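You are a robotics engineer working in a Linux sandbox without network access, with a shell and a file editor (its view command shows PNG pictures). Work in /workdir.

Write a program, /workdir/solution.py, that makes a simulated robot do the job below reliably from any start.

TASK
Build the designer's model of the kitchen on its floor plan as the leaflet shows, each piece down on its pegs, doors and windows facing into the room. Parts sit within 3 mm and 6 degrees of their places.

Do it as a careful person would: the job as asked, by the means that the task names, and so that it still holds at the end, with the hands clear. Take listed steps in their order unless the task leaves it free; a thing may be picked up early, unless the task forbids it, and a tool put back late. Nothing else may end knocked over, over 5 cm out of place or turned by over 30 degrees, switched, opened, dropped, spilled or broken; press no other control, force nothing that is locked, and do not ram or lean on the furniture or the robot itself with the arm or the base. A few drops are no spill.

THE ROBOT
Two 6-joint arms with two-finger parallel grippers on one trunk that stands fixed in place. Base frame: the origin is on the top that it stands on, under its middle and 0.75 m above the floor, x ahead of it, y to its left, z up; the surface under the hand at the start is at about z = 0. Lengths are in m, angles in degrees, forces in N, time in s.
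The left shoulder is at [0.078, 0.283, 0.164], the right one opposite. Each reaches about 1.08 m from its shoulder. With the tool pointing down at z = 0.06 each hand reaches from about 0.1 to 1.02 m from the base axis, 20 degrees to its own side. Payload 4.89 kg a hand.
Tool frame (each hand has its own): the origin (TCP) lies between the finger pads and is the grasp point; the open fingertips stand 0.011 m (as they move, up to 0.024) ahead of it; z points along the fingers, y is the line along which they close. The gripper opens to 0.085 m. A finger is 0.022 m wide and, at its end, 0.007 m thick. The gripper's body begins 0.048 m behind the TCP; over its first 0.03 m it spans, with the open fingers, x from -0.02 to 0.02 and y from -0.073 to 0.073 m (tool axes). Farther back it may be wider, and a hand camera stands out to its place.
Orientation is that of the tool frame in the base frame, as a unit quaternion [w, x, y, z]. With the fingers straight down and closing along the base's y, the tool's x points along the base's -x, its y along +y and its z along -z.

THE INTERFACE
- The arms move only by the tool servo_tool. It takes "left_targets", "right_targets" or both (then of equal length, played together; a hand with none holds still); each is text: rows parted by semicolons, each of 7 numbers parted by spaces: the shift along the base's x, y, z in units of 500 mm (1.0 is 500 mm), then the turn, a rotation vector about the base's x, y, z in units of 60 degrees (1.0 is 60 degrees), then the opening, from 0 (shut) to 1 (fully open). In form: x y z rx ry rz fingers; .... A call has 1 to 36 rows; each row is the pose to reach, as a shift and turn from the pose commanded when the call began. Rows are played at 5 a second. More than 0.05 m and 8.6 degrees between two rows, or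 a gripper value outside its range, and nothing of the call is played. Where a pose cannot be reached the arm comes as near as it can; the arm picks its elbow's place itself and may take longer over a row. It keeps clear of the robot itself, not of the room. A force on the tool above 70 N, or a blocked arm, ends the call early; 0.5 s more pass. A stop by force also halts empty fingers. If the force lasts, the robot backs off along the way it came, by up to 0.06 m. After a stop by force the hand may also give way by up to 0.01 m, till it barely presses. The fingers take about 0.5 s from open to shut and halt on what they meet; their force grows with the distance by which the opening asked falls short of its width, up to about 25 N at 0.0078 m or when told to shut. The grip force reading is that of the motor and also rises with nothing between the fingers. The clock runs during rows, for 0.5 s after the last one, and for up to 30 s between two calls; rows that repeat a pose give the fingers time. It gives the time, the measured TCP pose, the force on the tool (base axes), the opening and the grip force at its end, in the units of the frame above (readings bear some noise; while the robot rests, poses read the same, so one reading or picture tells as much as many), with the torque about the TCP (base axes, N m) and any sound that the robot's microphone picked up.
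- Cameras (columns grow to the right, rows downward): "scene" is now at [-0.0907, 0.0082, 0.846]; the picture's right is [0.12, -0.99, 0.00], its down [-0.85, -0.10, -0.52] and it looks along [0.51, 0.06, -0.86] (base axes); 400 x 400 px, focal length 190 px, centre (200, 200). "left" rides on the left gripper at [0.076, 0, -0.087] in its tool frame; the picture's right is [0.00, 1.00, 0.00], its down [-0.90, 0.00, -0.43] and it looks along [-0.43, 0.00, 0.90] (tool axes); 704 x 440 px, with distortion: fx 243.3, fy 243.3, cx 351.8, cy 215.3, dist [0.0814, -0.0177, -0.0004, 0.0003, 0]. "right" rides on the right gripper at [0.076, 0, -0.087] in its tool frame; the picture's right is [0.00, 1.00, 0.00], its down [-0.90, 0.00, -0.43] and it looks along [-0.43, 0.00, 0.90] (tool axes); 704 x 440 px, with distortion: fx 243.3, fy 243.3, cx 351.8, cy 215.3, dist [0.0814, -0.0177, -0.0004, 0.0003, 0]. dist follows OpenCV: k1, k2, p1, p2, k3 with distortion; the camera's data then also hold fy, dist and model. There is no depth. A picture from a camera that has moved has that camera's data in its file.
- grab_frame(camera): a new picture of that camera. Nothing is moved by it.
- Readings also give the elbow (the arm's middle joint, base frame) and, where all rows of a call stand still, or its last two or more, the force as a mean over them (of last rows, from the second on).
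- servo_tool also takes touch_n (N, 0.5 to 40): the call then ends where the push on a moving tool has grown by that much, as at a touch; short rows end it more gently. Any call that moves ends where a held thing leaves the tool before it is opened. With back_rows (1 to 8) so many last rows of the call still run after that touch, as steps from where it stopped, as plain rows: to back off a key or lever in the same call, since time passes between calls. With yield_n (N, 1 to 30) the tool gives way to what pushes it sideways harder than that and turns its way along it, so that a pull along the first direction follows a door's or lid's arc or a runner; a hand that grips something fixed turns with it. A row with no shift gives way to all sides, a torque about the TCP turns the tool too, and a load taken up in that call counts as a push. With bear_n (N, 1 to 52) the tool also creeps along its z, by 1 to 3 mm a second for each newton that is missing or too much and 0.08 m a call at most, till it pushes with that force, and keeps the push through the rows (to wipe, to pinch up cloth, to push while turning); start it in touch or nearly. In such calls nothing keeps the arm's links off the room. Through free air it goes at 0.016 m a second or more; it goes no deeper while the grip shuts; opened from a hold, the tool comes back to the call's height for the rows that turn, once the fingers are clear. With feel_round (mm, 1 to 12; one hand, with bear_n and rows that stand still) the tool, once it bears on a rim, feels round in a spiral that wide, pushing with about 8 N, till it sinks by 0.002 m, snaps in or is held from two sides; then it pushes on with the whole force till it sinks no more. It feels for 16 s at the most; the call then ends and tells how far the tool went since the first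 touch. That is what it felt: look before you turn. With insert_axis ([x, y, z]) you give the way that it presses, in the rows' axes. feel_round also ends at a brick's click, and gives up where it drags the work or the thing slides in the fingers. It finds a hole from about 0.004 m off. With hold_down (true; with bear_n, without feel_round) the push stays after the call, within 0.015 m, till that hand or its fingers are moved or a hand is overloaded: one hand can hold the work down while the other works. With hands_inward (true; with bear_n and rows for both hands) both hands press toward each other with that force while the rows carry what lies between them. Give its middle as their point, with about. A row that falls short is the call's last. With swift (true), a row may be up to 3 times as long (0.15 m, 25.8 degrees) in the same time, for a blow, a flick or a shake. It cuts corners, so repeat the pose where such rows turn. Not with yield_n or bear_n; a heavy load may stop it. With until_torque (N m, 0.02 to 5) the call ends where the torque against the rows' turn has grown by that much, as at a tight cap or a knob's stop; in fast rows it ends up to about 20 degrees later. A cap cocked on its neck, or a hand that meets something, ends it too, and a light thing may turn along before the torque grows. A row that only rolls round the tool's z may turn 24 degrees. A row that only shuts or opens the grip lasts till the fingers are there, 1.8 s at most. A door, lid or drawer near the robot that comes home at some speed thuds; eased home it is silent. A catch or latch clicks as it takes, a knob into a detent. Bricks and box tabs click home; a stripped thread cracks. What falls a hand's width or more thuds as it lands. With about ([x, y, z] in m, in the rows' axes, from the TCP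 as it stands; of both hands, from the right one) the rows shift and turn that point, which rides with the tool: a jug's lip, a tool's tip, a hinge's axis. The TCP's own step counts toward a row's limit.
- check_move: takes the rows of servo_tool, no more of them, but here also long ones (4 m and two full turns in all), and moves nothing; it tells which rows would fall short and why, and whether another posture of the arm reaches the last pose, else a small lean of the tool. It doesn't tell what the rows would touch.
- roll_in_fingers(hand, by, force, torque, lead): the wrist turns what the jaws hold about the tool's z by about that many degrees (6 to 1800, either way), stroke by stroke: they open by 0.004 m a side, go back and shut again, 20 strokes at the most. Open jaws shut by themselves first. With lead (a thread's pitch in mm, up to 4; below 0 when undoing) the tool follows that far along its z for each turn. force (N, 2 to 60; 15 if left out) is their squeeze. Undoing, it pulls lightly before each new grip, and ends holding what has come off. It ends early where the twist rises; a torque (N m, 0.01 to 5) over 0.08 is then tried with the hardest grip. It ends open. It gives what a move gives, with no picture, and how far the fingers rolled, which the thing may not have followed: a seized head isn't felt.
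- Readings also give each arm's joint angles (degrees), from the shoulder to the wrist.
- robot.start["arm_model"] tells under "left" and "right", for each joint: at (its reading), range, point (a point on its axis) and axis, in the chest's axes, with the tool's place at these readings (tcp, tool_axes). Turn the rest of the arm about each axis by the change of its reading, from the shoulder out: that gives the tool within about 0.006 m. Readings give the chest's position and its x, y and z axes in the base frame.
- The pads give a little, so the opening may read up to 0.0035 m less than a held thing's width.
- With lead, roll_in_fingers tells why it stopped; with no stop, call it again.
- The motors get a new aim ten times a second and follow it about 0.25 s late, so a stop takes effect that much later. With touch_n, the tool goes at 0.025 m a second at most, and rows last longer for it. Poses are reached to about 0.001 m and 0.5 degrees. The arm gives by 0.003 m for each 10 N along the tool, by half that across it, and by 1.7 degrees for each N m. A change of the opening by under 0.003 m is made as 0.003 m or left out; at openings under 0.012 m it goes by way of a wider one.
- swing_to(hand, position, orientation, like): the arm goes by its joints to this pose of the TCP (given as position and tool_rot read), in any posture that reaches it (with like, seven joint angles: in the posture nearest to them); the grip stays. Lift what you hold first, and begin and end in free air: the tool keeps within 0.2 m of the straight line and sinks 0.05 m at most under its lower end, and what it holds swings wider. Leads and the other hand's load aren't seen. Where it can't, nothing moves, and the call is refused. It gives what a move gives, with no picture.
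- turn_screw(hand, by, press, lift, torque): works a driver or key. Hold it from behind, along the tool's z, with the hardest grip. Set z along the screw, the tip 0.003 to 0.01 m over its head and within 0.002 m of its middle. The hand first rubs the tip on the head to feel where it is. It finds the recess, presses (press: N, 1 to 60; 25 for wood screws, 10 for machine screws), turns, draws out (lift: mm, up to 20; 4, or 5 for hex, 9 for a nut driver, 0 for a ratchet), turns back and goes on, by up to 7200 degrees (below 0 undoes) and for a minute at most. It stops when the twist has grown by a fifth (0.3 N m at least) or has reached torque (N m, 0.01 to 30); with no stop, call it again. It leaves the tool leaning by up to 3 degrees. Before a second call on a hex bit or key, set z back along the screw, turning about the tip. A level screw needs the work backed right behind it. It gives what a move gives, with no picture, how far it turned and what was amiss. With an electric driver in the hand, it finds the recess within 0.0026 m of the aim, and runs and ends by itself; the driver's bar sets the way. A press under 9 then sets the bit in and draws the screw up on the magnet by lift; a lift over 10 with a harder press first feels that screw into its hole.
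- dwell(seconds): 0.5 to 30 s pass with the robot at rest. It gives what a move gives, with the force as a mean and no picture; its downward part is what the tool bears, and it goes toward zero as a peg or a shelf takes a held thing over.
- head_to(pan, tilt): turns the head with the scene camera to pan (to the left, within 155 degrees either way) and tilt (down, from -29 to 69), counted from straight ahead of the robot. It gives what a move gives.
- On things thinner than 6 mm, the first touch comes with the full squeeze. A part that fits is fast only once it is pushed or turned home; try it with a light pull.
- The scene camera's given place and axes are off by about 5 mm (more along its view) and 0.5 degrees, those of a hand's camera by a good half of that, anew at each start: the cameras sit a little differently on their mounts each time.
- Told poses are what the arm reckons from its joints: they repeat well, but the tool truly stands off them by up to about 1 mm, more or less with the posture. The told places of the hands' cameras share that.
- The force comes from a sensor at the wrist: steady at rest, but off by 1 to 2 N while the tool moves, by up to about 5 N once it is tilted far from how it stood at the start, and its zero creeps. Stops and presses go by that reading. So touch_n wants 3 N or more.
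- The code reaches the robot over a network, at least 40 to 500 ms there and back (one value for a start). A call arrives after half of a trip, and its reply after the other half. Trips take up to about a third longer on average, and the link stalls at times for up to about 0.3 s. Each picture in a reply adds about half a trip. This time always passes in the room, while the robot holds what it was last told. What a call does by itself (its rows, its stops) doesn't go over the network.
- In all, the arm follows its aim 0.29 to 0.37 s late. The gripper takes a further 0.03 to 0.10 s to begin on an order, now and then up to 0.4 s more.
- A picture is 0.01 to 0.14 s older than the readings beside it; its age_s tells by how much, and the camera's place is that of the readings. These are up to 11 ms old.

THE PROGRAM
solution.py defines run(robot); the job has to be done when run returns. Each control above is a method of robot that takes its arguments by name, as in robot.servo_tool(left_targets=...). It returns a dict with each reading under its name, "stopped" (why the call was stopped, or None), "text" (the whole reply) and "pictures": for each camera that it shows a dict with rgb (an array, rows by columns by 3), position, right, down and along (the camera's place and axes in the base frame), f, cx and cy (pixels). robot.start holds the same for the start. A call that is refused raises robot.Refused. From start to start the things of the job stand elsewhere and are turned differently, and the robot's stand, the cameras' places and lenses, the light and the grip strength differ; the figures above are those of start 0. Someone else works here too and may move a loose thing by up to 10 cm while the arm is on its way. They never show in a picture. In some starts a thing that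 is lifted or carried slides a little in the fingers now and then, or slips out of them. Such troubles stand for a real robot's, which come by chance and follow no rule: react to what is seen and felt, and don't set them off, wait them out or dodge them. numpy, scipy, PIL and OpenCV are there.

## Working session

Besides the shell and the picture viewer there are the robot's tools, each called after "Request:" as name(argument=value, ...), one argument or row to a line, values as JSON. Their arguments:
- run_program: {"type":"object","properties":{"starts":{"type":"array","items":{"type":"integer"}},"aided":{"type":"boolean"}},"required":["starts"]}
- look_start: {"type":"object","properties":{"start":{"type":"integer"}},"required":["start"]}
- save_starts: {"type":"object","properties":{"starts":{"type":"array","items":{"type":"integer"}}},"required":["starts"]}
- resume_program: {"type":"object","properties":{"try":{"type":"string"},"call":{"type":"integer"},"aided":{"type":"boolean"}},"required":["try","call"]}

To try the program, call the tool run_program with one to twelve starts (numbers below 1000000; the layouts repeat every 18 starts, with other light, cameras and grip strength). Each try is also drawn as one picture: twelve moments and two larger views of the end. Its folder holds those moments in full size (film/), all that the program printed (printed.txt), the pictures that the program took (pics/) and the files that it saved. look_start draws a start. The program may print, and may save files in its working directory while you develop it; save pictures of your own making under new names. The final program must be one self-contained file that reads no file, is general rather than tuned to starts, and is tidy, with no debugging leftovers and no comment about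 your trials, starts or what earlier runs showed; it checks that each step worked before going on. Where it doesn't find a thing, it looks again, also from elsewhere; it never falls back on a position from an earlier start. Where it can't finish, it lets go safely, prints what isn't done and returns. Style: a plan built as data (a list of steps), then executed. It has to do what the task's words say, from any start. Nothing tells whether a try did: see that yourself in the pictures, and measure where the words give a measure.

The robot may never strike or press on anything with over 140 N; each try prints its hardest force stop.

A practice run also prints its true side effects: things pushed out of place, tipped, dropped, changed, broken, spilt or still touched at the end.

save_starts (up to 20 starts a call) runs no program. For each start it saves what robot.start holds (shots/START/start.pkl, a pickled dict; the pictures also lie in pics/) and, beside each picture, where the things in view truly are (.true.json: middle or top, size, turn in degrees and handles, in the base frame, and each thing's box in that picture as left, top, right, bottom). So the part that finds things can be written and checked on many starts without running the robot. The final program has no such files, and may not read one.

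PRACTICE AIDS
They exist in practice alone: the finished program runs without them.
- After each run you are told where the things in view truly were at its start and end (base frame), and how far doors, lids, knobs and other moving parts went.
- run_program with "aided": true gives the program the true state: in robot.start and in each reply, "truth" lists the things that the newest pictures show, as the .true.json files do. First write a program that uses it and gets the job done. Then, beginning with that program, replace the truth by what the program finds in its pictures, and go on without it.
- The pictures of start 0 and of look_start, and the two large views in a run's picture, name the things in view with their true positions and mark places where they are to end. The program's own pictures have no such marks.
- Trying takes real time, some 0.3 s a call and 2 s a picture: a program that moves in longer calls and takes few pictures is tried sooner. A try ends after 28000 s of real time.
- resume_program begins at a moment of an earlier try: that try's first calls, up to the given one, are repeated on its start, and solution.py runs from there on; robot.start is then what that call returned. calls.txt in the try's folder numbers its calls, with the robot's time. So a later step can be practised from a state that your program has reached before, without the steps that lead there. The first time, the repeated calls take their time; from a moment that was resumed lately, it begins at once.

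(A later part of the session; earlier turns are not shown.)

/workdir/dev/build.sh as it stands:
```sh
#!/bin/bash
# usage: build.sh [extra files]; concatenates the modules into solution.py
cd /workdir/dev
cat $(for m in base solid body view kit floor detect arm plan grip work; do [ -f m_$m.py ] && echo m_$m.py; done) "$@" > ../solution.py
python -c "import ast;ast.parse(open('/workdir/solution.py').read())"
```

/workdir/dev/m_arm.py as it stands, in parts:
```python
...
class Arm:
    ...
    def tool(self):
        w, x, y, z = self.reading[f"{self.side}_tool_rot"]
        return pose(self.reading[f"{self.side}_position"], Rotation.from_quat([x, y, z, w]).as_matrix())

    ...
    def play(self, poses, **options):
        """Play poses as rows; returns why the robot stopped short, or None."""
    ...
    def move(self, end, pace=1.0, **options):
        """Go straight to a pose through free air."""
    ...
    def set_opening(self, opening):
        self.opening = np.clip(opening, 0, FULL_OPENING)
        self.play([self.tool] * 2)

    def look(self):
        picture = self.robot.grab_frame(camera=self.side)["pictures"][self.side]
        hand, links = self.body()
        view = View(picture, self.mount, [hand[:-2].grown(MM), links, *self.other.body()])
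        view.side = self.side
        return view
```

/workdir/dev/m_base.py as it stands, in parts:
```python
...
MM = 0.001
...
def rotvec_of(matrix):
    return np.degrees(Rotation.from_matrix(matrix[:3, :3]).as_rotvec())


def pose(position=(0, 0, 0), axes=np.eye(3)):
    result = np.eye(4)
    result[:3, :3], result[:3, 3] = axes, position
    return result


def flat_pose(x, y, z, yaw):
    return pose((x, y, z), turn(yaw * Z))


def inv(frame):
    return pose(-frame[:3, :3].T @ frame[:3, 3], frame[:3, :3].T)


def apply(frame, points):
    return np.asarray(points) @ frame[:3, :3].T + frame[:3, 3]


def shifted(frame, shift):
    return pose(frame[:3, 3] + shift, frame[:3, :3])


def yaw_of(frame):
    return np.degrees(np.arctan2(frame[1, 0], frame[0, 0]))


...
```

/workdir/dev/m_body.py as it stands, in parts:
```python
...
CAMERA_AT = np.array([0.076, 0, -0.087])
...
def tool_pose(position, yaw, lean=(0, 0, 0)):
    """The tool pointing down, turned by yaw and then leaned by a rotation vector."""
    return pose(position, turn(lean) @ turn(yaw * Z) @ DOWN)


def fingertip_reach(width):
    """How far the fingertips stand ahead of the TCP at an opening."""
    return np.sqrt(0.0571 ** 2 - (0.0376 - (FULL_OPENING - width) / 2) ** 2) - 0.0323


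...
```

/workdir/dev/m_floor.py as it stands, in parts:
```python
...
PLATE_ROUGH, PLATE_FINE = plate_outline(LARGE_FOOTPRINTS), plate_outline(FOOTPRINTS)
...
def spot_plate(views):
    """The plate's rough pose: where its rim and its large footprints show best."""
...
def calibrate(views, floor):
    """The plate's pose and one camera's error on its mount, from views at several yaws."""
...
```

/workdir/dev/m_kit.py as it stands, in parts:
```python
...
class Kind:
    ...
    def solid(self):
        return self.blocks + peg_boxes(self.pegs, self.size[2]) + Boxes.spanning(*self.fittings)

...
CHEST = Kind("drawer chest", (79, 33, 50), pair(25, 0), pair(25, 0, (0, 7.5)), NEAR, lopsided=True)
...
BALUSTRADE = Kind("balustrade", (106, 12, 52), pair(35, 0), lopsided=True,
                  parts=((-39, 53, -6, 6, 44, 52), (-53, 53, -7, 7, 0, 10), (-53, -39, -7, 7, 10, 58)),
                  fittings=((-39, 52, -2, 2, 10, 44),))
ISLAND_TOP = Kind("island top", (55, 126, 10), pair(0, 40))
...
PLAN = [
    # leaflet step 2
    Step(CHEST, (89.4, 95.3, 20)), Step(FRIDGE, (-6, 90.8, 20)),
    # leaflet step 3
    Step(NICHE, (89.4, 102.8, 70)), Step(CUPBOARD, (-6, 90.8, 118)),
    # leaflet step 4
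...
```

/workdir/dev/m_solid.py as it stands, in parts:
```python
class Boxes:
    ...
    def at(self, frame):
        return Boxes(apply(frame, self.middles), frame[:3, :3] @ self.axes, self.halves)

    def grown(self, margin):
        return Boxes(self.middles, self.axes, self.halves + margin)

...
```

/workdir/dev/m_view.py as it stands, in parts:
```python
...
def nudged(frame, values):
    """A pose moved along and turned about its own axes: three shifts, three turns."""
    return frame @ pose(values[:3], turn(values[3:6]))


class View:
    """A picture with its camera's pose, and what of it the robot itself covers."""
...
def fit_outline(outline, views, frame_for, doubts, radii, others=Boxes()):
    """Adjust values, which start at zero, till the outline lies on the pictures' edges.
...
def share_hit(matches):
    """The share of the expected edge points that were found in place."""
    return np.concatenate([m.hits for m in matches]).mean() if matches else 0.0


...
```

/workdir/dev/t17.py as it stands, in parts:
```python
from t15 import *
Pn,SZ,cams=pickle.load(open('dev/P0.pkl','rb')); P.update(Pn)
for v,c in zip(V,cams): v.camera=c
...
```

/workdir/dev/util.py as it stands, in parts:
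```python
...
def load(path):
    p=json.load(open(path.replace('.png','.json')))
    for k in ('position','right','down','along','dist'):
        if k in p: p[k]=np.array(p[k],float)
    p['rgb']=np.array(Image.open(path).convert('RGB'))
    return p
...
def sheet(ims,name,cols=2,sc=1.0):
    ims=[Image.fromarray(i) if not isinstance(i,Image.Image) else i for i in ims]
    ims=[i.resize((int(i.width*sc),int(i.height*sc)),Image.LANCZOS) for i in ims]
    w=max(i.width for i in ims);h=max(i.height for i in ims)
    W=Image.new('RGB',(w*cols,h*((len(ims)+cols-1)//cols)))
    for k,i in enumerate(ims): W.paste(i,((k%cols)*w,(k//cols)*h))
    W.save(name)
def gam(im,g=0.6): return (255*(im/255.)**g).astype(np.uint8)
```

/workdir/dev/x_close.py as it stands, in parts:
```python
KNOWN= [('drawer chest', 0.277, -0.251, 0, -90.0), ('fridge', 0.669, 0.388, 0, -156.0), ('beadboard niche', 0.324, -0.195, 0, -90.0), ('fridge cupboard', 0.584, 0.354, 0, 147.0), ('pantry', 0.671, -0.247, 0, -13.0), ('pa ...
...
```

```bash
cd /workdir && python - <<'E'
import pickle,sys
sys.path.insert(0,'dev')
from dv import *
P=pickle.load(open('dev/P0.pkl','rb'))[0]
s='KNOWN='+repr([(k[0],*[float(round(a,4)) for a in v[:3,3]],float(round(yaw_of(v),2))) for k,v in P.items()])+'\n'
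print(s)
open('dev/x_known.py','w').write(s)
E
python - <<'E'
import re
p='/workdir/dev/m_kit.py'; s=open(p).read()
s=s.replace("parts=((-39, 53, -6, 6, 44, 52), (-53, 53, -7, 7, 0, 10), (-53, -39, -7, 7, 10, 58)),\n                  fittings=((-39, 52, -2, 2, 10, 44),))",
"parts=((-39, 53, -6, 6, 43, 51.5), (-53, 53, -7, 7, 0, 9.5), (-53, -39, -7, 7, 9.5, 58)),\n                  fittings=((-39, 52, -2, 2, 9.5, 43),))")
open(p,'w').write(s)
E
cat > dev/x_peg.py <<'E'
import pickle,time
def run(robot):
    arms={k:Arm(robot,k) for k in ('left','right')}
    arms['left'].other,arms['right'].other=arms['right'],arms['left']
    for a in arms.values(): a.move(shifted(a.tool,(0,0,0.33-a.tool[2,3])))
    arms['left'].move(tool_pose((0.5,0.33,0.33),0))
    a=arms['right']; s=1; V=[]
    for T in (tool_pose((0.34,0,0.28),0,10*Y),tool_pose((0.33,-0.02*s,0.19),-90*s),tool_pose((0.33,0.02*s,0.19),90*s),tool_pose((0.27,-0.03*s,0.24),180)):
        a.move(T); V.append(a.look())
    F,a.mount,sh=calibrate(V,spot_plate(V)); print(a.mount,sh,F[:2,3],yaw_of(F))
    P={n:flat_pose(x,y,z,yaw) for n,x,y,z,yaw in KNOWN}
    p=P['drawer chest']; G=tool_pose((0,0,0.05-0.022+fingertip_reach(0.033)),90+90)
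    G=tool_pose((0,0,0.05-0.022+fingertip_reach(0.033)),0)
    T=p@G
    a.opening=0.05
    a.move(shifted(T,0.14*Z)); a.move(shifted(T,0.03*Z)); V.append(a.look()); a.move(T,0.3); V.append(a.look())
    f0=a.force
    a.set_opening(0); print('grip',a.width,a.reading['right_gripper_force'],a.force-f0,a.reading['right_torque']); V.append(a.look())
    a.move(shifted(T,0.14*Z)); a.reading=robot.dwell(seconds=1); print('lifted',a.force-f0,a.reading['right_torque']); V.append(a.look())
    S=F@pose(np.array(PLAN[0].at)*MM)@G
    a.move(shifted(S,0.12*Z)); a.move(shifted(S,0.012*Z)); V.append(a.look())
    def probe(d,touch):
        up=shifted(S,F[:3,:3]@np.r_[d,9]*MM); a.move(up,0.3); a.play([up]*2); f0=a.force; t0=a.reading['time']
        st=a.play([shifted(up,-k*MM*Z) for k in range(1,12)],touch_n=touch)
        e=F[:3,:3].T@(a.tool[:3,3]-S[:3,3])/MM
        print(d,touch,'at',e.round(1),'f',(F[:3,:3].T@(a.force-f0)).round(1),'tq',a.reading['right_torque'],'w',a.width,st and st[:70],round(a.reading['time']-t0,1))
        if d==(0,0): print(a.reading['text'][:500])
        V.append(a.look()) if d in((0,0),) else 0
        st=a.play([shifted(a.tool,k*2*MM*Z) for k in range(1,5)],touch_n=3)
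        if st: print('  pull',st,(a.force-f0).round(1)); a.play([shifted(a.tool,k*2*MM*Z) for k in range(1,4)])
    for d in (0,0),(1,0),(-1,0),(0,1),(0,-1),(2,0),(-2,0),(0,2),(0,-2),(3,0),(-3,0),(0,3),(0,-3),(5,0):
        probe(d,4)
    for d in (0,0),(2,0),(0,-2): probe(d,12)
    up=shifted(S,4*MM*Z); a.move(shifted(S,9*MM*Z),0.3); a.move(up,0.05); V.append(a.look()); a.set_opening(0.045); print(a.reading['text'][:200]); V.append(a.look())
    a.move(shifted(S,0.08*Z)); V.append(a.look())
    for v in V: v.rgb=v.rgb.astype(np.uint8)
    pickle.dump((F,a.mount,[dict(v.__dict__) for v in V]),open('peg.pkl','wb'))
E
dev/build.sh x_known.py x_peg.py
```

```text
KNOWN=[('drawer chest', 0.2771, -0.2518, 0.0, -90.37), ('fridge', 0.6698, 0.3884, 0.0, -156.64), ('beadboard niche', 0.324, -0.1952, 0.0, -90.49), ('fridge cupboard', 0.5846, 0.3547, 0.0, 146.85), ('pantry', 0.6714, -0.2479, 0.0, -13.17), ('pantry', 0.4082, -0.3036, 0.0, -99.92), ('china cupboard', 0.4094, -0.2174, 0.0, -100.12), ('crown molding', 0.1551, -0.2826, 0.0, 1.53), ('knee wall', 0.469, -0.2476, 0.0, 83.95), ('island base', 0.3257, 0.3132, 0.0, -179.14), ('sink unit', 0.4987, 0.3639, 0.0, -167.94), ('balustrade', 0.538, -0.2675, 0.0, 99.48), ('island top', 0.1938, 0.3382, 0.0, 14.86), ('sink counter', 0.4152, 0.3117, 0.0, 162.21), ('pedal bin', 0.6242, -0.215, 0.0, 127.78), ('microwave', 0.2095, -0.3479, 0.0, 33.54), ('arch', 0.2931, 0.4764, 0.008, 4.7), ('hutch wall', 0.2892, 0.5263, 0.008, 4.81), ('patio door wall', 0.4674, -0.4138, 0.008, 88.96), ('window wall', 0.4663, -0.4639, 0.008, 88.94)]
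```

Request:
run_program(
  starts=[0],
)

```text
start 0: the program ran to its end; ended at 189 s after 104 calls; force stops 0; side effects: none; picture: runs/012_start0/film.png
truly, at the start (base frame, m): model floor middle [0.346, 0.046, 0.013], turned -89.0 degrees; model drawer chest middle [0.277, -0.251, 0.028], turned -90.0 degrees; model beadboard niche middle [0.324, -0.195, 0.017], turned -90.0 degrees; model china cupboard middle [0.409, -0.217, 0.024], turned -100.0 degrees; model pantry middle [0.671, -0.247, 0.066], turned -13.0 degrees; model pantry middle [0.408, -0.303, 0.066], turned -100.0 degrees; model crown molding middle [0.156, -0.282, 0.006], turned 1.0 degrees; model fridge middle [0.669, 0.388, 0.052], turned -156.0 degrees; model fridge cupboard middle [0.584, 0.354, 0.016], turned 147.0 degrees; model island base middle [0.325, 0.313, 0.025], turned -180.0 degrees; model island top middle [0.194, 0.339, 0.005], turned 15.0 degrees; model sink unit middle [0.498, 0.364, 0.024], turned -168.0 degrees; model sink counter middle [0.414, 0.312, 0.012], turned 162.0 degrees; model microwave middle [0.21, -0.347, 0.009], turned 34.0 degrees; model pedal bin middle [0.624, -0.215, 0.012], turned 128.0 degrees; model hutch wall middle [0.29, 0.526, 0.078], turned 4.0 degrees
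truly, at the end (base frame, m): model floor middle [0.346, 0.045, 0.013], turned -90.0 degrees; model drawer chest middle [0.442, -0.042, 0.054], turned -89.0 degrees; model beadboard niche middle [0.324, -0.195, 0.017], turned -90.0 degrees; model china cupboard middle [0.409, -0.217, 0.024], turned -100.0 degrees; model pantry middle [0.408, -0.303, 0.066], turned -100.0 degrees; model crown molding middle [0.156, -0.282, 0.006], turned 1.0 degrees; model fridge middle [0.669, 0.388, 0.052], turned -156.0 degrees; model fridge cupboard middle [0.584, 0.354, 0.016], turned 147.0 degrees; model island base middle [0.325, 0.313, 0.025], turned -180.0 degrees; model island top middle [0.194, 0.339, 0.005], turned 15.0 degrees; model sink unit middle [0.498, 0.364, 0.024], turned -168.0 degrees; model sink counter middle [0.414, 0.312, 0.012], turned 162.0 degrees; model microwave middle [0.21, -0.347, 0.009], turned 34.0 degrees; model hutch wall middle [0.29, 0.526, 0.078], turned 4.0 degrees; model arch middle [0.294, 0.476, 0.078], turned 4.0 degrees; model patio door wall middle [0.467, -0.414, 0.071], turned -91.0 degrees
.5  0.3  6.2] f [-1.4  0.3  0.8] tq [-0.06, -0.02, 0.0] w 0.0328 stopped in row 7 (right hand): the force on the tool changed by as muc 2.3
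(0, 2) 4 at [0.1 2.5 6. ] f [-0.8  0.1  0.9] tq [0.04, -0.13, 0.01] w 0.0328 stopped in row 5 (right hand): the force on the tool changed by as muc 1.9
(0, -2) 4 at [ 0.5 -1.3  6.1] f [ 0.9 -1.2  1.7] tq [0.06, -0.18, 0.0] w 0.0328 stopped in row 6 (right hand): the force on the tool changed by as muc 2.0
(3, 0) 4 at [1.4 0.8 4.8] f [-0.4 -1.4  0.9] tq [0.09, -0.13, 0.0] w 0.0328 stopped in row 7 (right hand): the force on the tool changed by as muc 2.3
(-3, 0) 4 at [-3.1  1.   6.1] f [-0.1  0.2  0.8] tq [0.07, -0.03, 0.01] w 0.0328 stopped in row 6 (right hand): the force on the tool changed by as muc 2.2
(0, 3) 4 at [-0.6  2.2  6.2] f [-0.6  0.4  1.4] tq [0.06, 0.04, -0.01] w 0.0328 stopped in row 5 (right hand): the force on the tool changed by as muc 2.0
(0, -3) 4 at [-0.2 -2.2  6.1] f [0.1 0.4 1.3] tq [0.03, 0.05, -0.01] w 0.0328 stopped in row 6 (right hand): the force on the tool changed by as muc 2.2
(5, 0) 4 at [5.3 0.1 5.9] f [-1.1  0.1  1. ] tq [-0.06, 0.01, 0.02] w 0.0328 stopped in row 6 (right hand): the force on the tool changed by as muc 2.1
(0, 0) 12 at [-0.6 -0.2  6.1] f [0.5 0.4 1.3] tq [0.12, -0.03, 0.0] w 0.0328 stopped in row 9 (right hand): the force on the tool changed by as muc 2.8
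time: 160.1
left_position: [0.5001, 0.3301, 0.3299]
left_tool_rot: [0.001, 0.0, 1.0, -0.001]
left_contact_force: [0.6, 0.4, -1.7]
left_torque: [-0.05, 0.08, -0.02]
left_width: 0.0853
left_gripper_force: 0.0
left_joint angles: [-5.8, -8.6, 0.0, 100.4, 91.9, 89.9, -5.9]
left_elbow: [-0.0028, 0.4071, 0.5841]
right_position: [0.442, -0.042, 0.0777]
right_tool_rot: [0.001, 0.702, 0.712, 0.001]
right_contact_force: [0.0, -1.0, 0.4]
right_torque: [0.12, -0.03, 0.0]
right_width: 0.0328
right_gripper_for
(2, 0) 12 at [1.4 0.1 0.1] f [-4.5 -0.8  5.6] tq [0.06, -0.06, -0.04] w 0.0328 None 3.2
  pull stopped in row 3 (right hand): the force on the tool changed by as much as was asked; the commanded pose now lies on the row's line, as far along as the tool got [-0.4  1.5  1. ]
(0, -2) 12 at [-1.  -1.8  5.9] f [-0.1  0.5  1.5] tq [0.05, -0.03, -0.01] w 0.0328 stopped in row 9 (right hand): the force on the tool changed by as muc 2.7
time: 185.3
left_position: [0.5001, 0.33, 0.3299]
left_tool_rot: [0.001, 0.0, 1.0, -0.001]
left_contact_force: [0.4, 0.3, -1.8]
left_mean force: [0.32, 0.36, -1.72]
left_torque: [-0.04, 0.06, -0.02]
l
```

```bash
cd /workdir && grep -E '^\(|pull|grip |lifted|^\[' runs/012_start0/printed.txt | cut -c1-170; python - <<'E'
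import pickle,sys
sys.path.insert(0,'dev')
from dv import *
F,m,V=pickle.load(open('runs/012_start0/peg.pkl','rb'))
print(len(V))
sheet([gam(V[i]['rgb'],0.8) for i in (5,6,8,9,12,13)],'/tmp/a.png',2,1.2)
E
```

```text
[ 0.00094066  0.0012842   0.00375933  0.07586351  0.10056542 -0.02308842] 0.9766368618402077 [0.34552994 0.04535749] -89.13371702056426
grip 0.0328 24.8 [-0.1  0.1  0.1] [0.07, -0.01, 0.0]
lifted [-0.5  1.  -0.9] [-0.01, -0.03, -0.01]
(0, 0) 4 at [-0.9 -0.2  6.2] f [-0.7  1.   1.2] tq [-0.03, 0.01, 0.01] w 0.0328 stopped in row 6 (right hand): the force on the tool changed by as muc 2.0
(1, 0) 4 at [ 0.4 -0.2  5.2] f [0.4 0.1 0.8] tq [0.06, -0.07, 0.01] w 0.0328 stopped in row 6 (right hand): the force on the tool changed by as muc 2.1
(-1, 0) 4 at [0.1 0.4 5.7] f [0.6 0.4 0.7] tq [0.04, 0.0, 0.01] w 0.0328 stopped in row 7 (right hand): the force on the tool changed by as muc 2.4
(0, 1) 4 at [0.2 1.4 5.5] f [-0.2  0.   0.2] tq [-0.03, -0.01, -0.01] w 0.0328 stopped in row 7 (right hand): the force on the tool changed by as muc 2.3
(0, -1) 4 at [-0.2 -1.3  6. ] f [-0.2  0.7  1.6] tq [-0.01, 0.06, 0.02] w 0.0328 stopped in row 5 (right hand): the force on the tool changed by as muc 1.9
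(2, 0) 4 at [1.2 0.2 0.2] f [0.5 0.6 1.2] tq [0.01, 0.06, 0.02] w 0.0328 stopped in row 11 (right hand): the force on the tool changed by as mu 3.1
(-2, 0) 4 at [-1.5  0.3  6.2] f [-1.4  0.3  0.8] tq [-0.06, -0.02, 0.0] w 0.0328 stopped in row 7 (right hand): the force on the tool changed by as muc 2.3
(0, 2) 4 at [0.1 2.5 6. ] f [-0.8  0.1  0.9] tq [0.04, -0.13, 0.01] w 0.0328 stopped in row 5 (right hand): the force on the tool changed by as muc 1.9
(0, -2) 4 at [ 0.5 -1.3  6.1] f [ 0.9 -1.2  1.7] tq [0.06, -0.18, 0.0] w 0.0328 stopped in row 6 (right hand): the force on the tool changed by as muc 2.0
(3, 0) 4 at [1.4 0.8 4.8] f [-0.4 -1.4  0.9] tq [0.09, -0.13, 0.0] w 0.0328 stopped in row 7 (right hand): the force on the tool changed by as muc 2.3
(-3, 0) 4 at [-3.1  1.   6.1] f [-0.1  0.2  0.8] tq [0.07, -0.03, 0.01] w 0.0328 stopped in row 6 (right hand): the force on the tool changed by as muc 2.2
(0, 3) 4 at [-0.6  2.2  6.2] f [-0.6  0.4  1.4] tq [0.06, 0.04, -0.01] w 0.0328 stopped in row 5 (right hand): the force on the tool changed by as muc 2.0
(0, -3) 4 at [-0.2 -2.2  6.1] f [0.1 0.4 1.3] tq [0.03, 0.05, -0.01] w 0.0328 stopped in row 6 (right hand): the force on the tool changed by as muc 2.2
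(5, 0) 4 at [5.3 0.1 5.9] f [-1.1  0.1  1. ] tq [-0.06, 0.01, 0.02] w 0.0328 stopped in row 6 (right hand): the force on the tool changed by as muc 2.1
(0, 0) 12 at [-0.6 -0.2  6.1] f [0.5 0.4 1.3] tq [0.12, -0.03, 0.0] w 0.0328 stopped in row 9 (right hand): the force on the tool changed by as muc 2.8
(2, 0) 12 at [1.4 0.1 0.1] f [-4.5 -0.8  5.6] tq [0.06, -0.06, -0.04] w 0.0328 None 3.2
  pull stopped in row 3 (right hand): the force on the tool changed by as much as was asked; the commanded pose now lies on the row's line, as far along as the tool got [
(0, -2) 12 at [-1.  -1.8  5.9] f [-0.1  0.5  1.5] tq [0.05, -0.03, -0.01] w 0.0328 stopped in row 9 (right hand): the force on the tool changed by as muc 2.7
14
```

View /tmp/a.png

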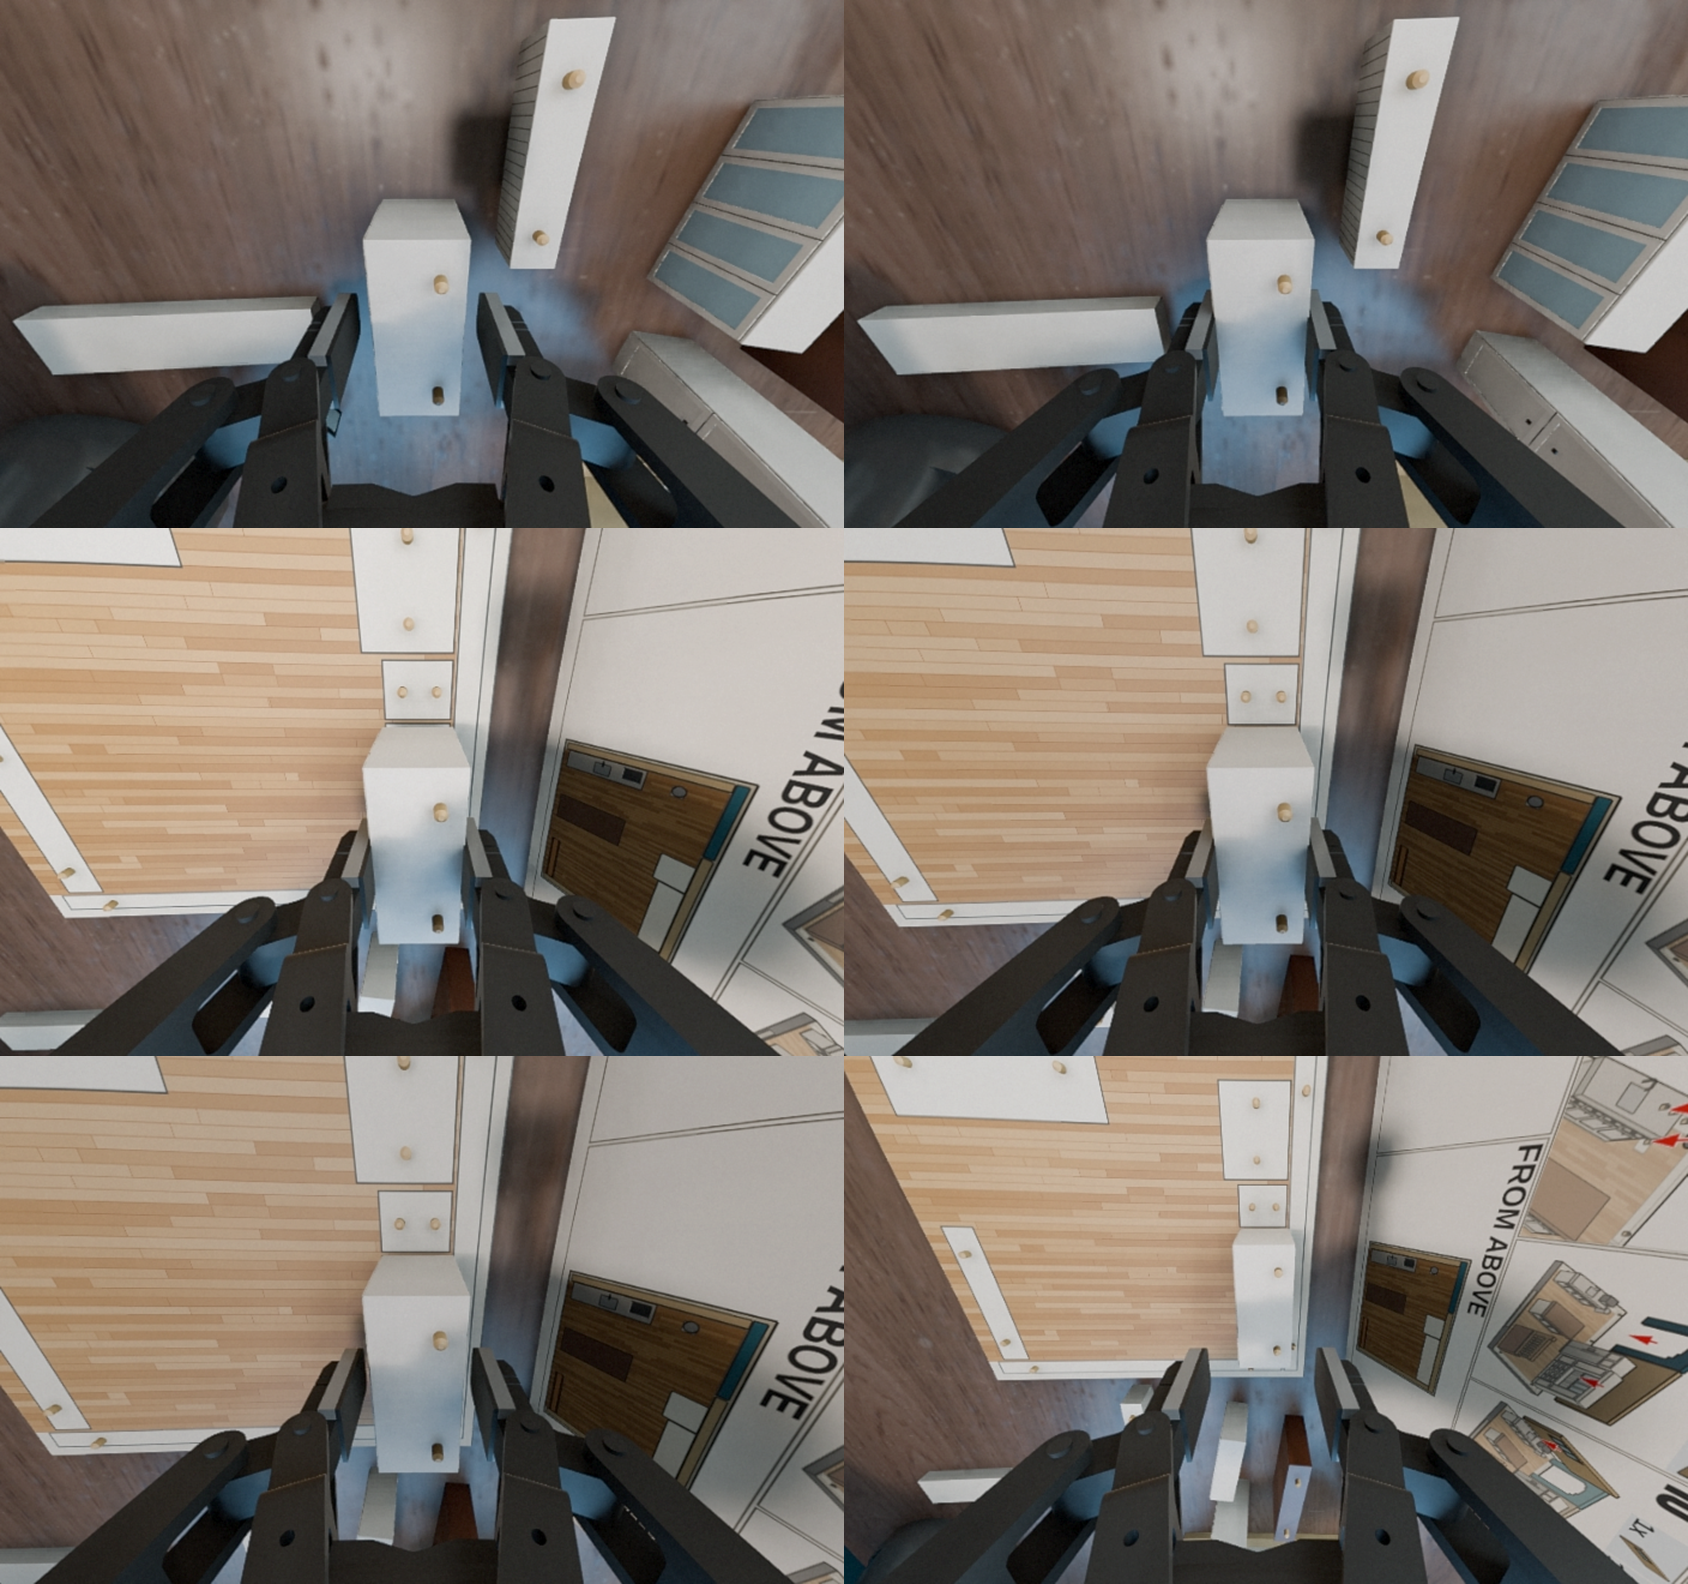

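```bash
cd /workdir && cat > dev/t20.py <<'E'
from dv import *
F,m,D=pickle.load(open('runs/012_start0/peg.pkl','rb'))
V=[]
for d in D:
    v=View.__new__(View); v.__dict__.update(d); v.rgb=v.rgb.astype(np.float32); V.append(v)
S=F@pose(np.array(PLAN[0].at)*MM)
def six(fr): return lambda x,_: nudged(fr,x)
for i,h in ((8,12),(9,6),(10,6),(11,6),(12,6),(13,6)):
    v=V[i]; g=shifted(S,h*MM*Z)
    for name,dz,dt in (('3dof',1e-5,1e-3),('6dof',1*MM,0.2)):
        x,C,ms=fit_outline(PLATE_FINE,[v],six(F),[3*MM,3*MM,dz,dt,dt,1],(5,3,2,1.5,1.5),CHEST.solid.at(g).grown(2*MM))
        F2=nudged(F,x)
        y,C2,m2=fit_outline(CHEST.outline,[v],six(g),[3*MM,3*MM,dz,dt,dt,1],(5,3,2,1.5,1.5))
        rel=inv(F2@pose(np.array(PLAN[0].at)*MM))@nudged(g,y)
        print(i,name,'plate',(x[:3]/MM).round(2),x[3:].round(2),'%.2f'%share_hit(ms),'piece',(y[:3]/MM).round(2),y[3:].round(2),'%.2f'%share_hit(m2),'rel',(rel[:3,3]/MM).round(2),rotvec_of(rel).round(2))
E
python dev/t20.py
```

```text
8 3dof plate [ 0.09 -0.42  0.  ] [ 0.  -0.  -0.1] 0.48 piece [-0.1  -0.59  0.  ] [-0.   0.   0.4] 0.63 rel [-3.6e-01 -1.0e-02  1.2e+01] [-0.   0.   0.5]
8 6dof plate [ 0.6  -0.6   0.83] [-0.09 -0.1   0.06] 0.90 piece [-0.41 -0.21  1.44] [-0.    0.05  0.4 ] 0.95 rel [-0.85  0.23 12.61] [0.09 0.15 0.33]
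9 3dof plate [ 0.27 -0.31  0.  ] [ 0.   -0.   -0.11] 0.42 piece [-1.28 -0.46  0.  ] [ 0.   -0.    0.09] 0.70 rel [-1.74  0.02  6.  ] [-0.    0.    0.21]
9 6dof plate [ 0.85 -0.49  0.93] [-0.08 -0.08  0.06] 0.88 piece [-1.55 -0.18  1.7 ] [-0.04  0.07  0.44] 1.00 rel [-2.25  0.18  6.78] [0.04 0.15 0.37]
10 3dof plate [ 0.22 -0.28  0.  ] [ 0.  -0.  -0.1] 0.43 piece [-0.49 -0.16  0.  ] [-0.    0.   -0.34] 0.66 rel [-0.88  0.28  6.  ] [-0.    0.   -0.23]
10 6dof plate [ 0.72 -0.47  0.92] [-0.09 -0.1   0.1 ] 0.85 piece [-1.07 -0.13  1.63] [0.   0.03 0.34] 0.99 rel [-1.59  0.16  6.71] [0.09 0.12 0.24]
11 3dof plate [ 2.12 -0.8   0.  ] [-0.   -0.    0.28] 0.66 piece [ 0.03 -0.07  0.  ] [0.   0.   0.27] 0.66 rel [-1.61  0.3   6.  ] [ 0.    0.   -0.01]
11 6dof plate [ 1.05 -0.79  0.97] [-0.1  -0.1  -0.02] 0.85 piece [-0.66  0.39  1.65] [0.01 0.03 0.3 ] 0.94 rel [-1.7   1.17  6.69] [0.11 0.13 0.32]
12 3dof plate [ 0.57 -0.56  0.  ] [ 0.   -0.   -0.21] 0.44 piece [-0.05  0.36  0.  ] [0.   0.   0.86] 0.67 rel [-0.97  1.25  6.  ] [-0.    0.    1.07]
12 6dof plate [ 1.2  -0.73  0.96] [-0.1  -0.1  -0.05] 0.89 piece [-0.53  0.4   1.63] [0.01 0.01 0.28] 0.97 rel [-1.78  1.16  6.69] [0.11 0.11 0.33]
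13 3dof plate [ 1.79 -0.91  0.  ] [-0.   -0.   -0.06] 0.86 piece [-0.14  0.57  0.  ] [-0.    0.    0.18] 0.72 rel [-2.03  1.58  6.  ] [0.   0.   0.24]
13 6dof plate [ 1.02 -0.69  0.61] [-0.05 -0.12 -0.13] 1.00 piece [-0.23  0.54  0.37] [-0.    0.03  0.21] 0.78 rel [-1.41  1.4   5.66] [0.04 0.15 0.34]
```

```bash
cd /workdir && sed -n 10,34p runs/012_start0/calls.txt | tr '\n' ';'; cat >> dev/t20.py <<'E'
G=tool_pose((0,0,0.05-0.022+fingertip_reach(0.033)),0)
for i in range(8,14):
    print(i,((inv(S)@V[i].told)[:3,3]-apply(G,CAMERA_AT))/MM)
print(repr(F),repr(m))
E
python dev/t20.py | tail -11; grep -A22 -m1 '^time' runs/012_start0/printed.txt | cut -c1-200
```

```text
10 19.9 s grab_frame;11 24.2 s servo_tool;12 24.7 s grab_frame;13 35.5 s servo_tool;14 39.5 s servo_tool;15 41.7 s servo_tool;16 42.1 s grab_frame;17 44.6 s servo_tool;18 45.0 s grab_frame;19 46.9 s servo_tool;20 47.3 s grab_frame;21 50.0 s servo_tool;22 51.9 s dwell;23 52.3 s grab_frame;24 55.5 s servo_tool;25 57.8 s servo_tool;26 58.2 s grab_frame;27 59.9 s servo_tool;28 61.4 s servo_tool;29 63.4 s servo_tool;30 63.8 s grab_frame;31 65.9 s servo_tool;32 67.3 s servo_tool;33 68.6 s servo_tool;34 70.7 s servo_tool;8 [-0.19591052  0.28135619 11.49069845]
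9 [-1.19579623  0.2964751   5.49069845]
10 [-0.69434148  0.38890421  5.39069845]
11 [-0.28531585  0.98278807  5.29069845]
12 [-0.18381539  1.08126475  5.29069845]
13 [-0.19893431  0.08137905 77.89069845]
array([[ 0.01511891,  0.9998857 ,  0.        ,  0.34552994],
       [-0.9998857 ,  0.01511891,  0.        ,  0.04535749],
       [ 0.        ,  0.        ,  1.        ,  0.        ],
       [ 0.        ,  0.        ,  0.        ,  1.        ]]) array([ 0.00094066,  0.0012842 ,  0.00375933,  0.07586351,  0.10056542,
       -0.02308842])
time: 63.4
left_position: [0.5001, 0.33, 0.3299]
left_tool_rot: [0.001, 0.0, 1.0, -0.001]
left_contact_force: [0.2, 0.2, -1.4]
left_torque: [-0.02, 0.04, -0.01]
left_width: 0.0853
left_gripper_force: 0.0
left_joint angles: [-5.8, -8.6, 0.0, 100.4, 91.9, 89.9, -5.9]
left_elbow: [-0.0028, 0.4071, 0.5841]
right_position: [0.442, -0.0417, 0.0778]
right_tool_rot: [0.001, 0.702, 0.712, 0.0]
right_contact_force: [0.1, 0.1, 0.5]
right_torque: [-0.03, 0.01, 0.01]
right_width: 0.0328
right_gripper_force: 
(1, 0) 4 at [ 0.4 -0.2  5.2] f [0.4 0.1 0.8] tq [0.06, -0.07, 0.01] w 0.0328 stopped in row 6 (right hand): the force on the tool changed by as muc 2.1
(-1, 0) 4 at [0.1 0.4 5.7] f [0.6 0.4 0.7] tq [0.04, 0.0, 0.01] w 0.0328 stopped in row 7 (right hand): the force on the tool changed by as muc 2.4
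(0, 1) 4 at [0.2 1.4 5.5] f [-0.2  0.   0.2] tq [-0.03, -0.01, -0.01] w 0.0328 stopped in row 7 (right hand): the force on the tool changed by as muc 2.3
(0, -1) 4 at [-0.2 -1.3  6. ] f [-0.2  0.7  1.6] tq [-0.01, 0.06, 0.02] w 0.0328 stopped in row 5 (right hand): the force on the tool changed by as muc 1.9
(2, 0) 4 at [1.2 0.2 0.2] f [0.5 0.6 1.2] tq [0.01, 0.06, 0.02] w 0.0328 stopped in row 11 (right hand): the force on the tool changed by as mu 3.1
(-2, 0) 4 at [-1.5  0.3  6.2] f [-1.4  0.3  0.8] tq [-0.06, -0.02, 0.0] w 0.0328 stopped in row 7 (right hand): the force on the tool changed by as muc 2.3
(0, 2) 4 at [0.1 2.5 6. ] f [-0.8  0.1  0.9] tq [0.04, -0.13, 0.01] w 0.0328 stopped in row 5 (right hand): the force on the tool changed by as muc 1.9
(0, -2) 4 at [ 0.5 -1.3  6.1] f [ 0.9 -1.2  1.7] tq [0.06, -0.18, 0.0] w 0.0328 stopped in row 6 (right hand): the force on the tool changed by as muc 2.0
```

```bash
cd /workdir && cat > dev/x_peg2.py <<'E'
import pickle,time
def run(robot):
    arms={k:Arm(robot,k) for k in ('left','right')}
    arms['left'].other,arms['right'].other=arms['right'],arms['left']
    a=arms['right']; a.opening=0
    F=flat_pose(0.34552994,0.04535749,0,-89.1337); a.mount=np.array([ 0.00094066,  0.0012842 ,  0.00375933,  0.07586351,  0.10056542,-0.02308842])
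    G=tool_pose((0,0,0.05-0.022+fingertip_reach(0.033)),0); S=F@pose(np.array(PLAN[0].at)*MM)@G; R=F[:3,:3]
    def at(): return (R.T@(a.tool[:3,3]-S[:3,3])/MM)
    def rel(rows,**o):
        t=a.reading['time']
        a.reading=robot.servo_tool(right_targets='; '.join(' '.join('%.6f'%v for v in np.r_[R@np.array(r,float)*MM/0.5,0,0,0,0]) for r in rows),**o)
        return round(a.reading['time']-t,1)
    cmd=at()
    print('start',cmd.round(2))
    for rows in [[(0,0,0)],[(1,0,0)],[(0,0,0)],[(1,0,0)],[(-1,0,0)],[(0,0,0)],[(-1,0,0)],[(0,1,0)],[(0,-1,0)],[(.3,0,0)],[(.3,0,0)],[(.3,0,0)],[(-.9,0,0)],[(0,0,10)],[(0,0,0)],[(0,0,-10)],[(0,0,0)],[(20,0,10)],[(0,0,0)],[(-20,0,-10)],[(0,0,0)],[(0,-20,10)]*3,[(0,20,-10)]*3,[(0,0,-k) for k in (1,2,3)],[(0,0,k) for k in (1,2,3)]]:
        dt=rel(rows); cmd=cmd+rows[-1]; print(rows[-1],len(rows),(at()-cmd).round(2),(R.T@a.force).round(1),dt)
    def goto(p):
        for _ in range(2): rel([np.array(p)-at()]*2)
    def plate():
        v=a.look(); x,C,ms=fit_outline(PLATE_FINE,[v],lambda x,_:nudged(F,x),[3*MM,3*MM,MM,.2,.2,1],(5,3,2,1.5,1.5),CHEST.solid.at(a.tool@inv(G)).grown(2*MM))
        return (inv(F@pose(np.array(PLAN[0].at)*MM))@nudged(F,x)@pose(np.array(PLAN[0].at)*MM))[:2,3].round(5)/MM
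    p0=plate(); c=np.array([1.2,0.1])
    def trial(name,d,fn):
        nonlocal c,p0
        goto(np.r_[c+d,8]); s=at(); f0=a.force; dt=fn()
        print(name,d,'from',(s[:2]-c).round(1),'to',(at()-np.r_[c,0]).round(1),'f',(R.T@(a.force-f0)).round(1),dt,(a.reading['stopped'] or '')[:300],a.reading['text'].split('time:')[0][:300],a.reading['text'].split('head pan')[-1][20:300])
        up=9-at()[2]; rel([(0,0,up*k/4) for k in (1,2,3,4,4)])
        p=plate(); print('    plate moved',(p-p0).round(2)); c=c+p-p0; p0=p
    for d in (0,0),(0.8,0),(0,-0.8),(-1.2,0),(0,1.2):
        trial('plain',d,lambda:rel([(0,0,-k) for k in (1,2,3,4,4,4)]))
    for d in (0.8,0),(-1.2,0),(0,1.2):
        trial('yield',d,lambda:rel([(0,0,-k) for k in (1,2,3,4,4,4)],yield_n=1.5))
    for d in (0,0),(1.5,0),(0,-2),(-2,2):
        trial('feel',d,lambda:rel([(0,0,0)]*3,bear_n=8,feel_round=4))
E
dev/build.sh x_peg2.py
```

```text
(no output)
```

Request:
resume_program(
  try="012_start0",
  call=26,
)

```text
start 0: the program ran to its end; ended at 225 s after 86 calls; force stops 0; side effects: km chest is still touched; picture: runs/013_start0/film.png
truly, at the start (base frame, m): model floor middle [0.346, 0.046, 0.013], turned -89.0 degrees; model drawer chest middle [0.277, -0.251, 0.028], turned -90.0 degrees; model beadboard niche middle [0.324, -0.195, 0.017], turned -90.0 degrees; model china cupboard middle [0.409, -0.217, 0.024], turned -100.0 degrees; model pantry middle [0.671, -0.247, 0.066], turned -13.0 degrees; model pantry middle [0.408, -0.303, 0.066], turned -100.0 degrees; model crown molding middle [0.156, -0.282, 0.006], turned 1.0 degrees; model fridge middle [0.669, 0.388, 0.052], turned -156.0 degrees; model fridge cupboard middle [0.584, 0.354, 0.016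], turned 147.0 degrees; model island base middle [0.325, 0.313, 0.025], turned -180.0 degrees; model island top middle [0.194, 0.339, 0.005], turned 15.0 degrees; model sink unit middle [0.498, 0.364, 0.024], turned -168.0 degrees; model sink counter middle [0.414, 0.312, 0.012], turned 162.0 degrees; model microwave middle [0.21, -0.347, 0.009], turned 34.0 degrees; model pedal bin middle [0.624, -0.215, 0.012], turned 128.0 degrees; model hutch wall middle [0.29, 0.526, 0.078], turned 4.0 degrees
truly, at the end (base frame, m): model floor middle [0.348, 0.045, 0.013], turned -90.0 degrees; model drawer chest middle [0.443, -0.045, 0.07], turned -90.0 degrees; model beadboard niche middle [0.324, -0.195, 0.017], turned -90.0 degrees; model china cupboard middle [0.409, -0.217, 0.024], turned -100.0 degrees; model pantry middle [0.408, -0.303, 0.066], turned -100.0 degrees; model crown molding middle [0.156, -0.282, 0.006], turned 1.0 degrees; model fridge middle [0.669, 0.388, 0.052], turned -156.0 degrees; model fridge cupboard middle [0.584, 0.354, 0.016], turned 147.0 degrees; model island base middle [0.325, 0.313, 0.025], turned -180.0 degrees; model island top middle [0.194, 0.339, 0.005], turned 15.0 degrees; model sink unit middle [0.498, 0.364, 0.024], turned -168.0 degrees; model sink counter middle [0.414, 0.312, 0.012], turned 162.0 degrees; model microwave middle [0.21, -0.347, 0.009], turned 34.0 degrees; model hutch wall middle [0.29, 0.526, 0.078], turned 4.0 degrees; model arch middle [0.294, 0.476, 0.078], turned 4.0 degrees; model patio door wall middle [0.467, -0.414, 0.071], turned -91.0 degrees
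, 0, 0) 1 [ 0.    0.29 -0.5 ] [-0.3  0.4 -1.1] 1.2
(-0.9, 0, 0) 1 [-0.1  0.2 -0.1] [-0.4  0.2 -1.1] 1.2
(0, 0, 10) 1 [ 0.1 -0.  -0.3] [ 0.4 -0.5 -1.7] 1.2
(0, 0, 0) 1 [ 0.   0.1 -0.4] [ 0.8 -0.5 -1.7] 1.2
(0, 0, -10) 1 [-0.2  0.2 -0.6] [ 0.8 -0.2 -0.5] 1.1
(0, 0, 0) 1 [-0.2  0.2 -0.5] [ 0.3 -0.2 -0.3] 1.3
(20, 0, 10) 1 [-0.4  0.  -0.5] [ 0.1 -0.1 -1.5] 1.2
(0, 0, 0) 1 [-0.7   0.01 -0.6 ] [ 0.3 -0.1 -1.7] 1.2
(-20, 0, -10) 1 [-0.4   0.31 -0.7 ] [ 0.5 -0.2 -1. ] 1.2
(0, 0, 0) 1 [-0.09  0.4  -0.5 ] [ 0.5 -0.2 -1.4] 1.2
(0, -20, 10) 3 [ 0.1  0.3 -0.7] [ 0.3 -0.1 -1.3] 1.6
(0, 20, -10) 3 [ 0.1 -0.  -0.7] [ 0.2 -0.9 -1.3] 1.6
(0, 0, -3) 3 [ 0.1 -0.  -0.4] [ 0.5  0.3 -1. ] 1.6
(0, 0, 3) 3 [-0.1  0.1 -0.3] [ 0.4 -0.8 -1.3] 1.6
plain (0, 0) from [ 0.1 -0.4] to [0.1 0.1 3.3] f [0.  1.2 0.2] 2.2   
    plate moved [-0.02 -0.06]
plain (0.8, 0) from [ 1.2 -0.1] to [ 0.6 -0.1  3.3] f [-2.8 -0.7  0.7] 2.2   
    plate moved [ 0.64 -0.1 ]
plain (0, -0.8) from [-0. -1.] to [-0.1 -0.2  4.9] f [0.4 1.8 2.6] 2.1   
    plate moved [ 0.02 -0.26]
plain (-1.2, 0) from [-1.  -0.5] to [-0.8 -0.3  5.4] f [ 1.  -0.3  3. ] 2.2   
    plate moved [-0.27  0.13]
plain (0, 1.2) from [-0.7  1.3] to [-0.9  1.3  5.7] f [-0.4 -0.5  3.1] 2.2   
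    plate moved [0.24 0.11]
yield (0.8, 0) from [ 1.2 -0.7] to [ 0.8 -0.5  5.5] f [-0.7  0.7  2.5] 2.2   
    plate moved [-0.09  0.11]
yield (-1.2, 0) from [-1.1  0.3] to [-1.6  0.5  6.1] f [0.5 0.4 1.2] 2.2   
    plate moved [-0.07 -0.24]
yield (0, 1.2) from [0.6 1.6] to [-0.4  0.7  5.2] f [-0.5 -0.1  1.2] 2.2   
    plate moved [0.19 0.1 ]
feel (0, 0) from [0.8 0.1] to [-3.1 -3.2 -5.4] f [ 3.6 -4.6  7.7] 18.4   
    plate moved [-1.98 -1.1 ]
feel (1.5, 0) from [2.2 0.5] to [-0.3 -2.2 -5.9] f [-0.3  0.4  3.2] 6.1 stopped in row 3 (right hand): it sank and bears again, or is held from two sides; the commanded pose is now the measured one  stopped in row 3 (right hand): it sank and bears again, or is held from two sides; the commanded pose is now the measured one
    plate moved [ 0.16 -0.06]
feel (0, -2) from [ 0.4 -1.8] to [  0.    3.5 -12.9] f [-6.4 -1.1  5.1] 18.8   
    plate moved [3.24 2.56]
feel (-2, 2) from [-2.2  2.4] to [ -1.3  -0.1 -13.5] f [-0.2  0.9  2.3] 6.3 stopped in row 3 (right hand): it sank and bears again, or is held from two sides; the commanded pose is now the measured one  stopped in row 3 (right hand): it sank and bears again, or is held from two sides; the commanded pose is now the measured one
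    plate moved [ 0.15 -0.16]
```

```bash
cd /workdir && cat $(ls -d runs/*/ | tail -1)printed.txt | cut -c1-600
```

```text
start [ 0.3  -0.28 12.19]
(0, 0, 0) 1 [ 0.1 -0.   0. ] [ 0.   0.2 -0.9] 1.3
(1, 0, 0) 1 [ 0.2   0.18 -0.3 ] [ 0.3  0.1 -1. ] 1.3
(0, 0, 0) 1 [ 0.1   0.18 -0.3 ] [ 0.6 -0.  -1. ] 1.2
(1, 0, 0) 1 [ 0.1   0.17 -0.5 ] [ 0.4 -0.4 -0.6] 1.2
(-1, 0, 0) 1 [-0.1   0.29 -0.7 ] [ 0.4 -0.5 -0.7] 1.2
(0, 0, 0) 1 [ 0.    0.28 -0.7 ] [ 0.2 -0.3 -0.2] 1.2
(-1, 0, 0) 1 [-0.1  0.2  0. ] [-0.3 -0.6 -1.1] 1.3
(0, 1, 0) 1 [-0.08  0.   -0.1 ] [-0.4  0.  -0.8] 1.1
(0, -1, 0) 1 [-0.1  0.2 -0.3] [-0.2  0.  -1.3] 1.2
(0.3, 0, 0) 1 [-0.3  0.2 -0.4] [ 0.1 -0.2 -1.2] 1.2
(0.3, 0, 0) 1 [-0.6  0.2 -0.4] [-0.1 -0.1 -1.5] 1.2
(0.3, 0, 0) 1 [ 0.    0.29 -0.5 ] [-0.3  0.4 -1.1] 1.2
(-0.9, 0, 0) 1 [-0.1  0.2 -0.1] [-0.4  0.2 -1.1] 1.2
(0, 0, 10) 1 [ 0.1 -0.  -0.3] [ 0.4 -0.5 -1.7] 1.2
(0, 0, 0) 1 [ 0.   0.1 -0.4] [ 0.8 -0.5 -1.7] 1.2
(0, 0, -10) 1 [-0.2  0.2 -0.6] [ 0.8 -0.2 -0.5] 1.1
(0, 0, 0) 1 [-0.2  0.2 -0.5] [ 0.3 -0.2 -0.3] 1.3
(20, 0, 10) 1 [-0.4  0.  -0.5] [ 0.1 -0.1 -1.5] 1.2
(0, 0, 0) 1 [-0.7   0.01 -0.6 ] [ 0.3 -0.1 -1.7] 1.2
(-20, 0, -10) 1 [-0.4   0.31 -0.7 ] [ 0.5 -0.2 -1. ] 1.2
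(0, 0, 0) 1 [-0.09  0.4  -0.5 ] [ 0.5 -0.2 -1.4] 1.2
(0, -20, 10) 3 [ 0.1  0.3 -0.7] [ 0.3 -0.1 -1.3] 1.6
(0, 20, -10) 3 [ 0.1 -0.  -0.7] [ 0.2 -0.9 -1.3] 1.6
(0, 0, -3) 3 [ 0.1 -0.  -0.4] [ 0.5  0.3 -1. ] 1.6
(0, 0, 3) 3 [-0.1  0.1 -0.3] [ 0.4 -0.8 -1.3] 1.6
plain (0, 0) from [ 0.1 -0.4] to [0.1 0.1 3.3] f [0.  1.2 0.2] 2.2   
    plate moved [-0.02 -0.06]
plain (0.8, 0) from [ 1.2 -0.1] to [ 0.6 -0.1  3.3] f [-2.8 -0.7  0.7] 2.2   
    plate moved [ 0.64 -0.1 ]
plain (0, -0.8) from [-0. -1.] to [-0.1 -0.2  4.9] f [0.4 1.8 2.6] 2.1   
    plate moved [ 0.02 -0.26]
plain (-1.2, 0) from [-1.  -0.5] to [-0.8 -0.3  5.4] f [ 1.  -0.3  3. ] 2.2   
    plate moved [-0.27  0.13]
plain (0, 1.2) from [-0.7  1.3] to [-0.9  1.3  5.7] f [-0.4 -0.5  3.1] 2.2   
    plate moved [0.24 0.11]
yield (0.8, 0) from [ 1.2 -0.7] to [ 0.8 -0.5  5.5] f [-0.7  0.7  2.5] 2.2   
    plate moved [-0.09  0.11]
yield (-1.2, 0) from [-1.1  0.3] to [-1.6  0.5  6.1] f [0.5 0.4 1.2] 2.2   
    plate moved [-0.07 -0.24]
yield (0, 1.2) from [0.6 1.6] to [-0.4  0.7  5.2] f [-0.5 -0.1  1.2] 2.2   
    plate moved [0.19 0.1 ]
feel (0, 0) from [0.8 0.1] to [-3.1 -3.2 -5.4] f [ 3.6 -4.6  7.7] 18.4   
    plate moved [-1.98 -1.1 ]
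feel (1.5, 0) from [2.2 0.5] to [-0.3 -2.2 -5.9] f [-0.3  0.4  3.2] 6.1 stopped in row 3 (right hand): it sank and bears again, or is held from two sides; the commanded pose is now the measured one  stopped in row 3 (right hand): it sank and bears again, or is held from two sides; the commanded pose is now the measured one
    plate moved [ 0.16 -0.06]
feel (0, -2) from [ 0.4 -1.8] to [  0.    3.5 -12.9] f [-6.4 -1.1  5.1] 18.8   
    plate moved [3.24 2.56]
feel (-2, 2) from [-2.2  2.4] to [ -1.3  -0.1 -13.5] f [-0.2  0.9  2.3] 6.3 stopped in row 3 (right hand): it sank and bears again, or is held from two sides; the commanded pose is now the measured one  stopped in row 3 (right hand): it sank and bears again, or is held from two sides; the commanded pose is now the measured one
    plate moved [ 0.15 -0.16]
```

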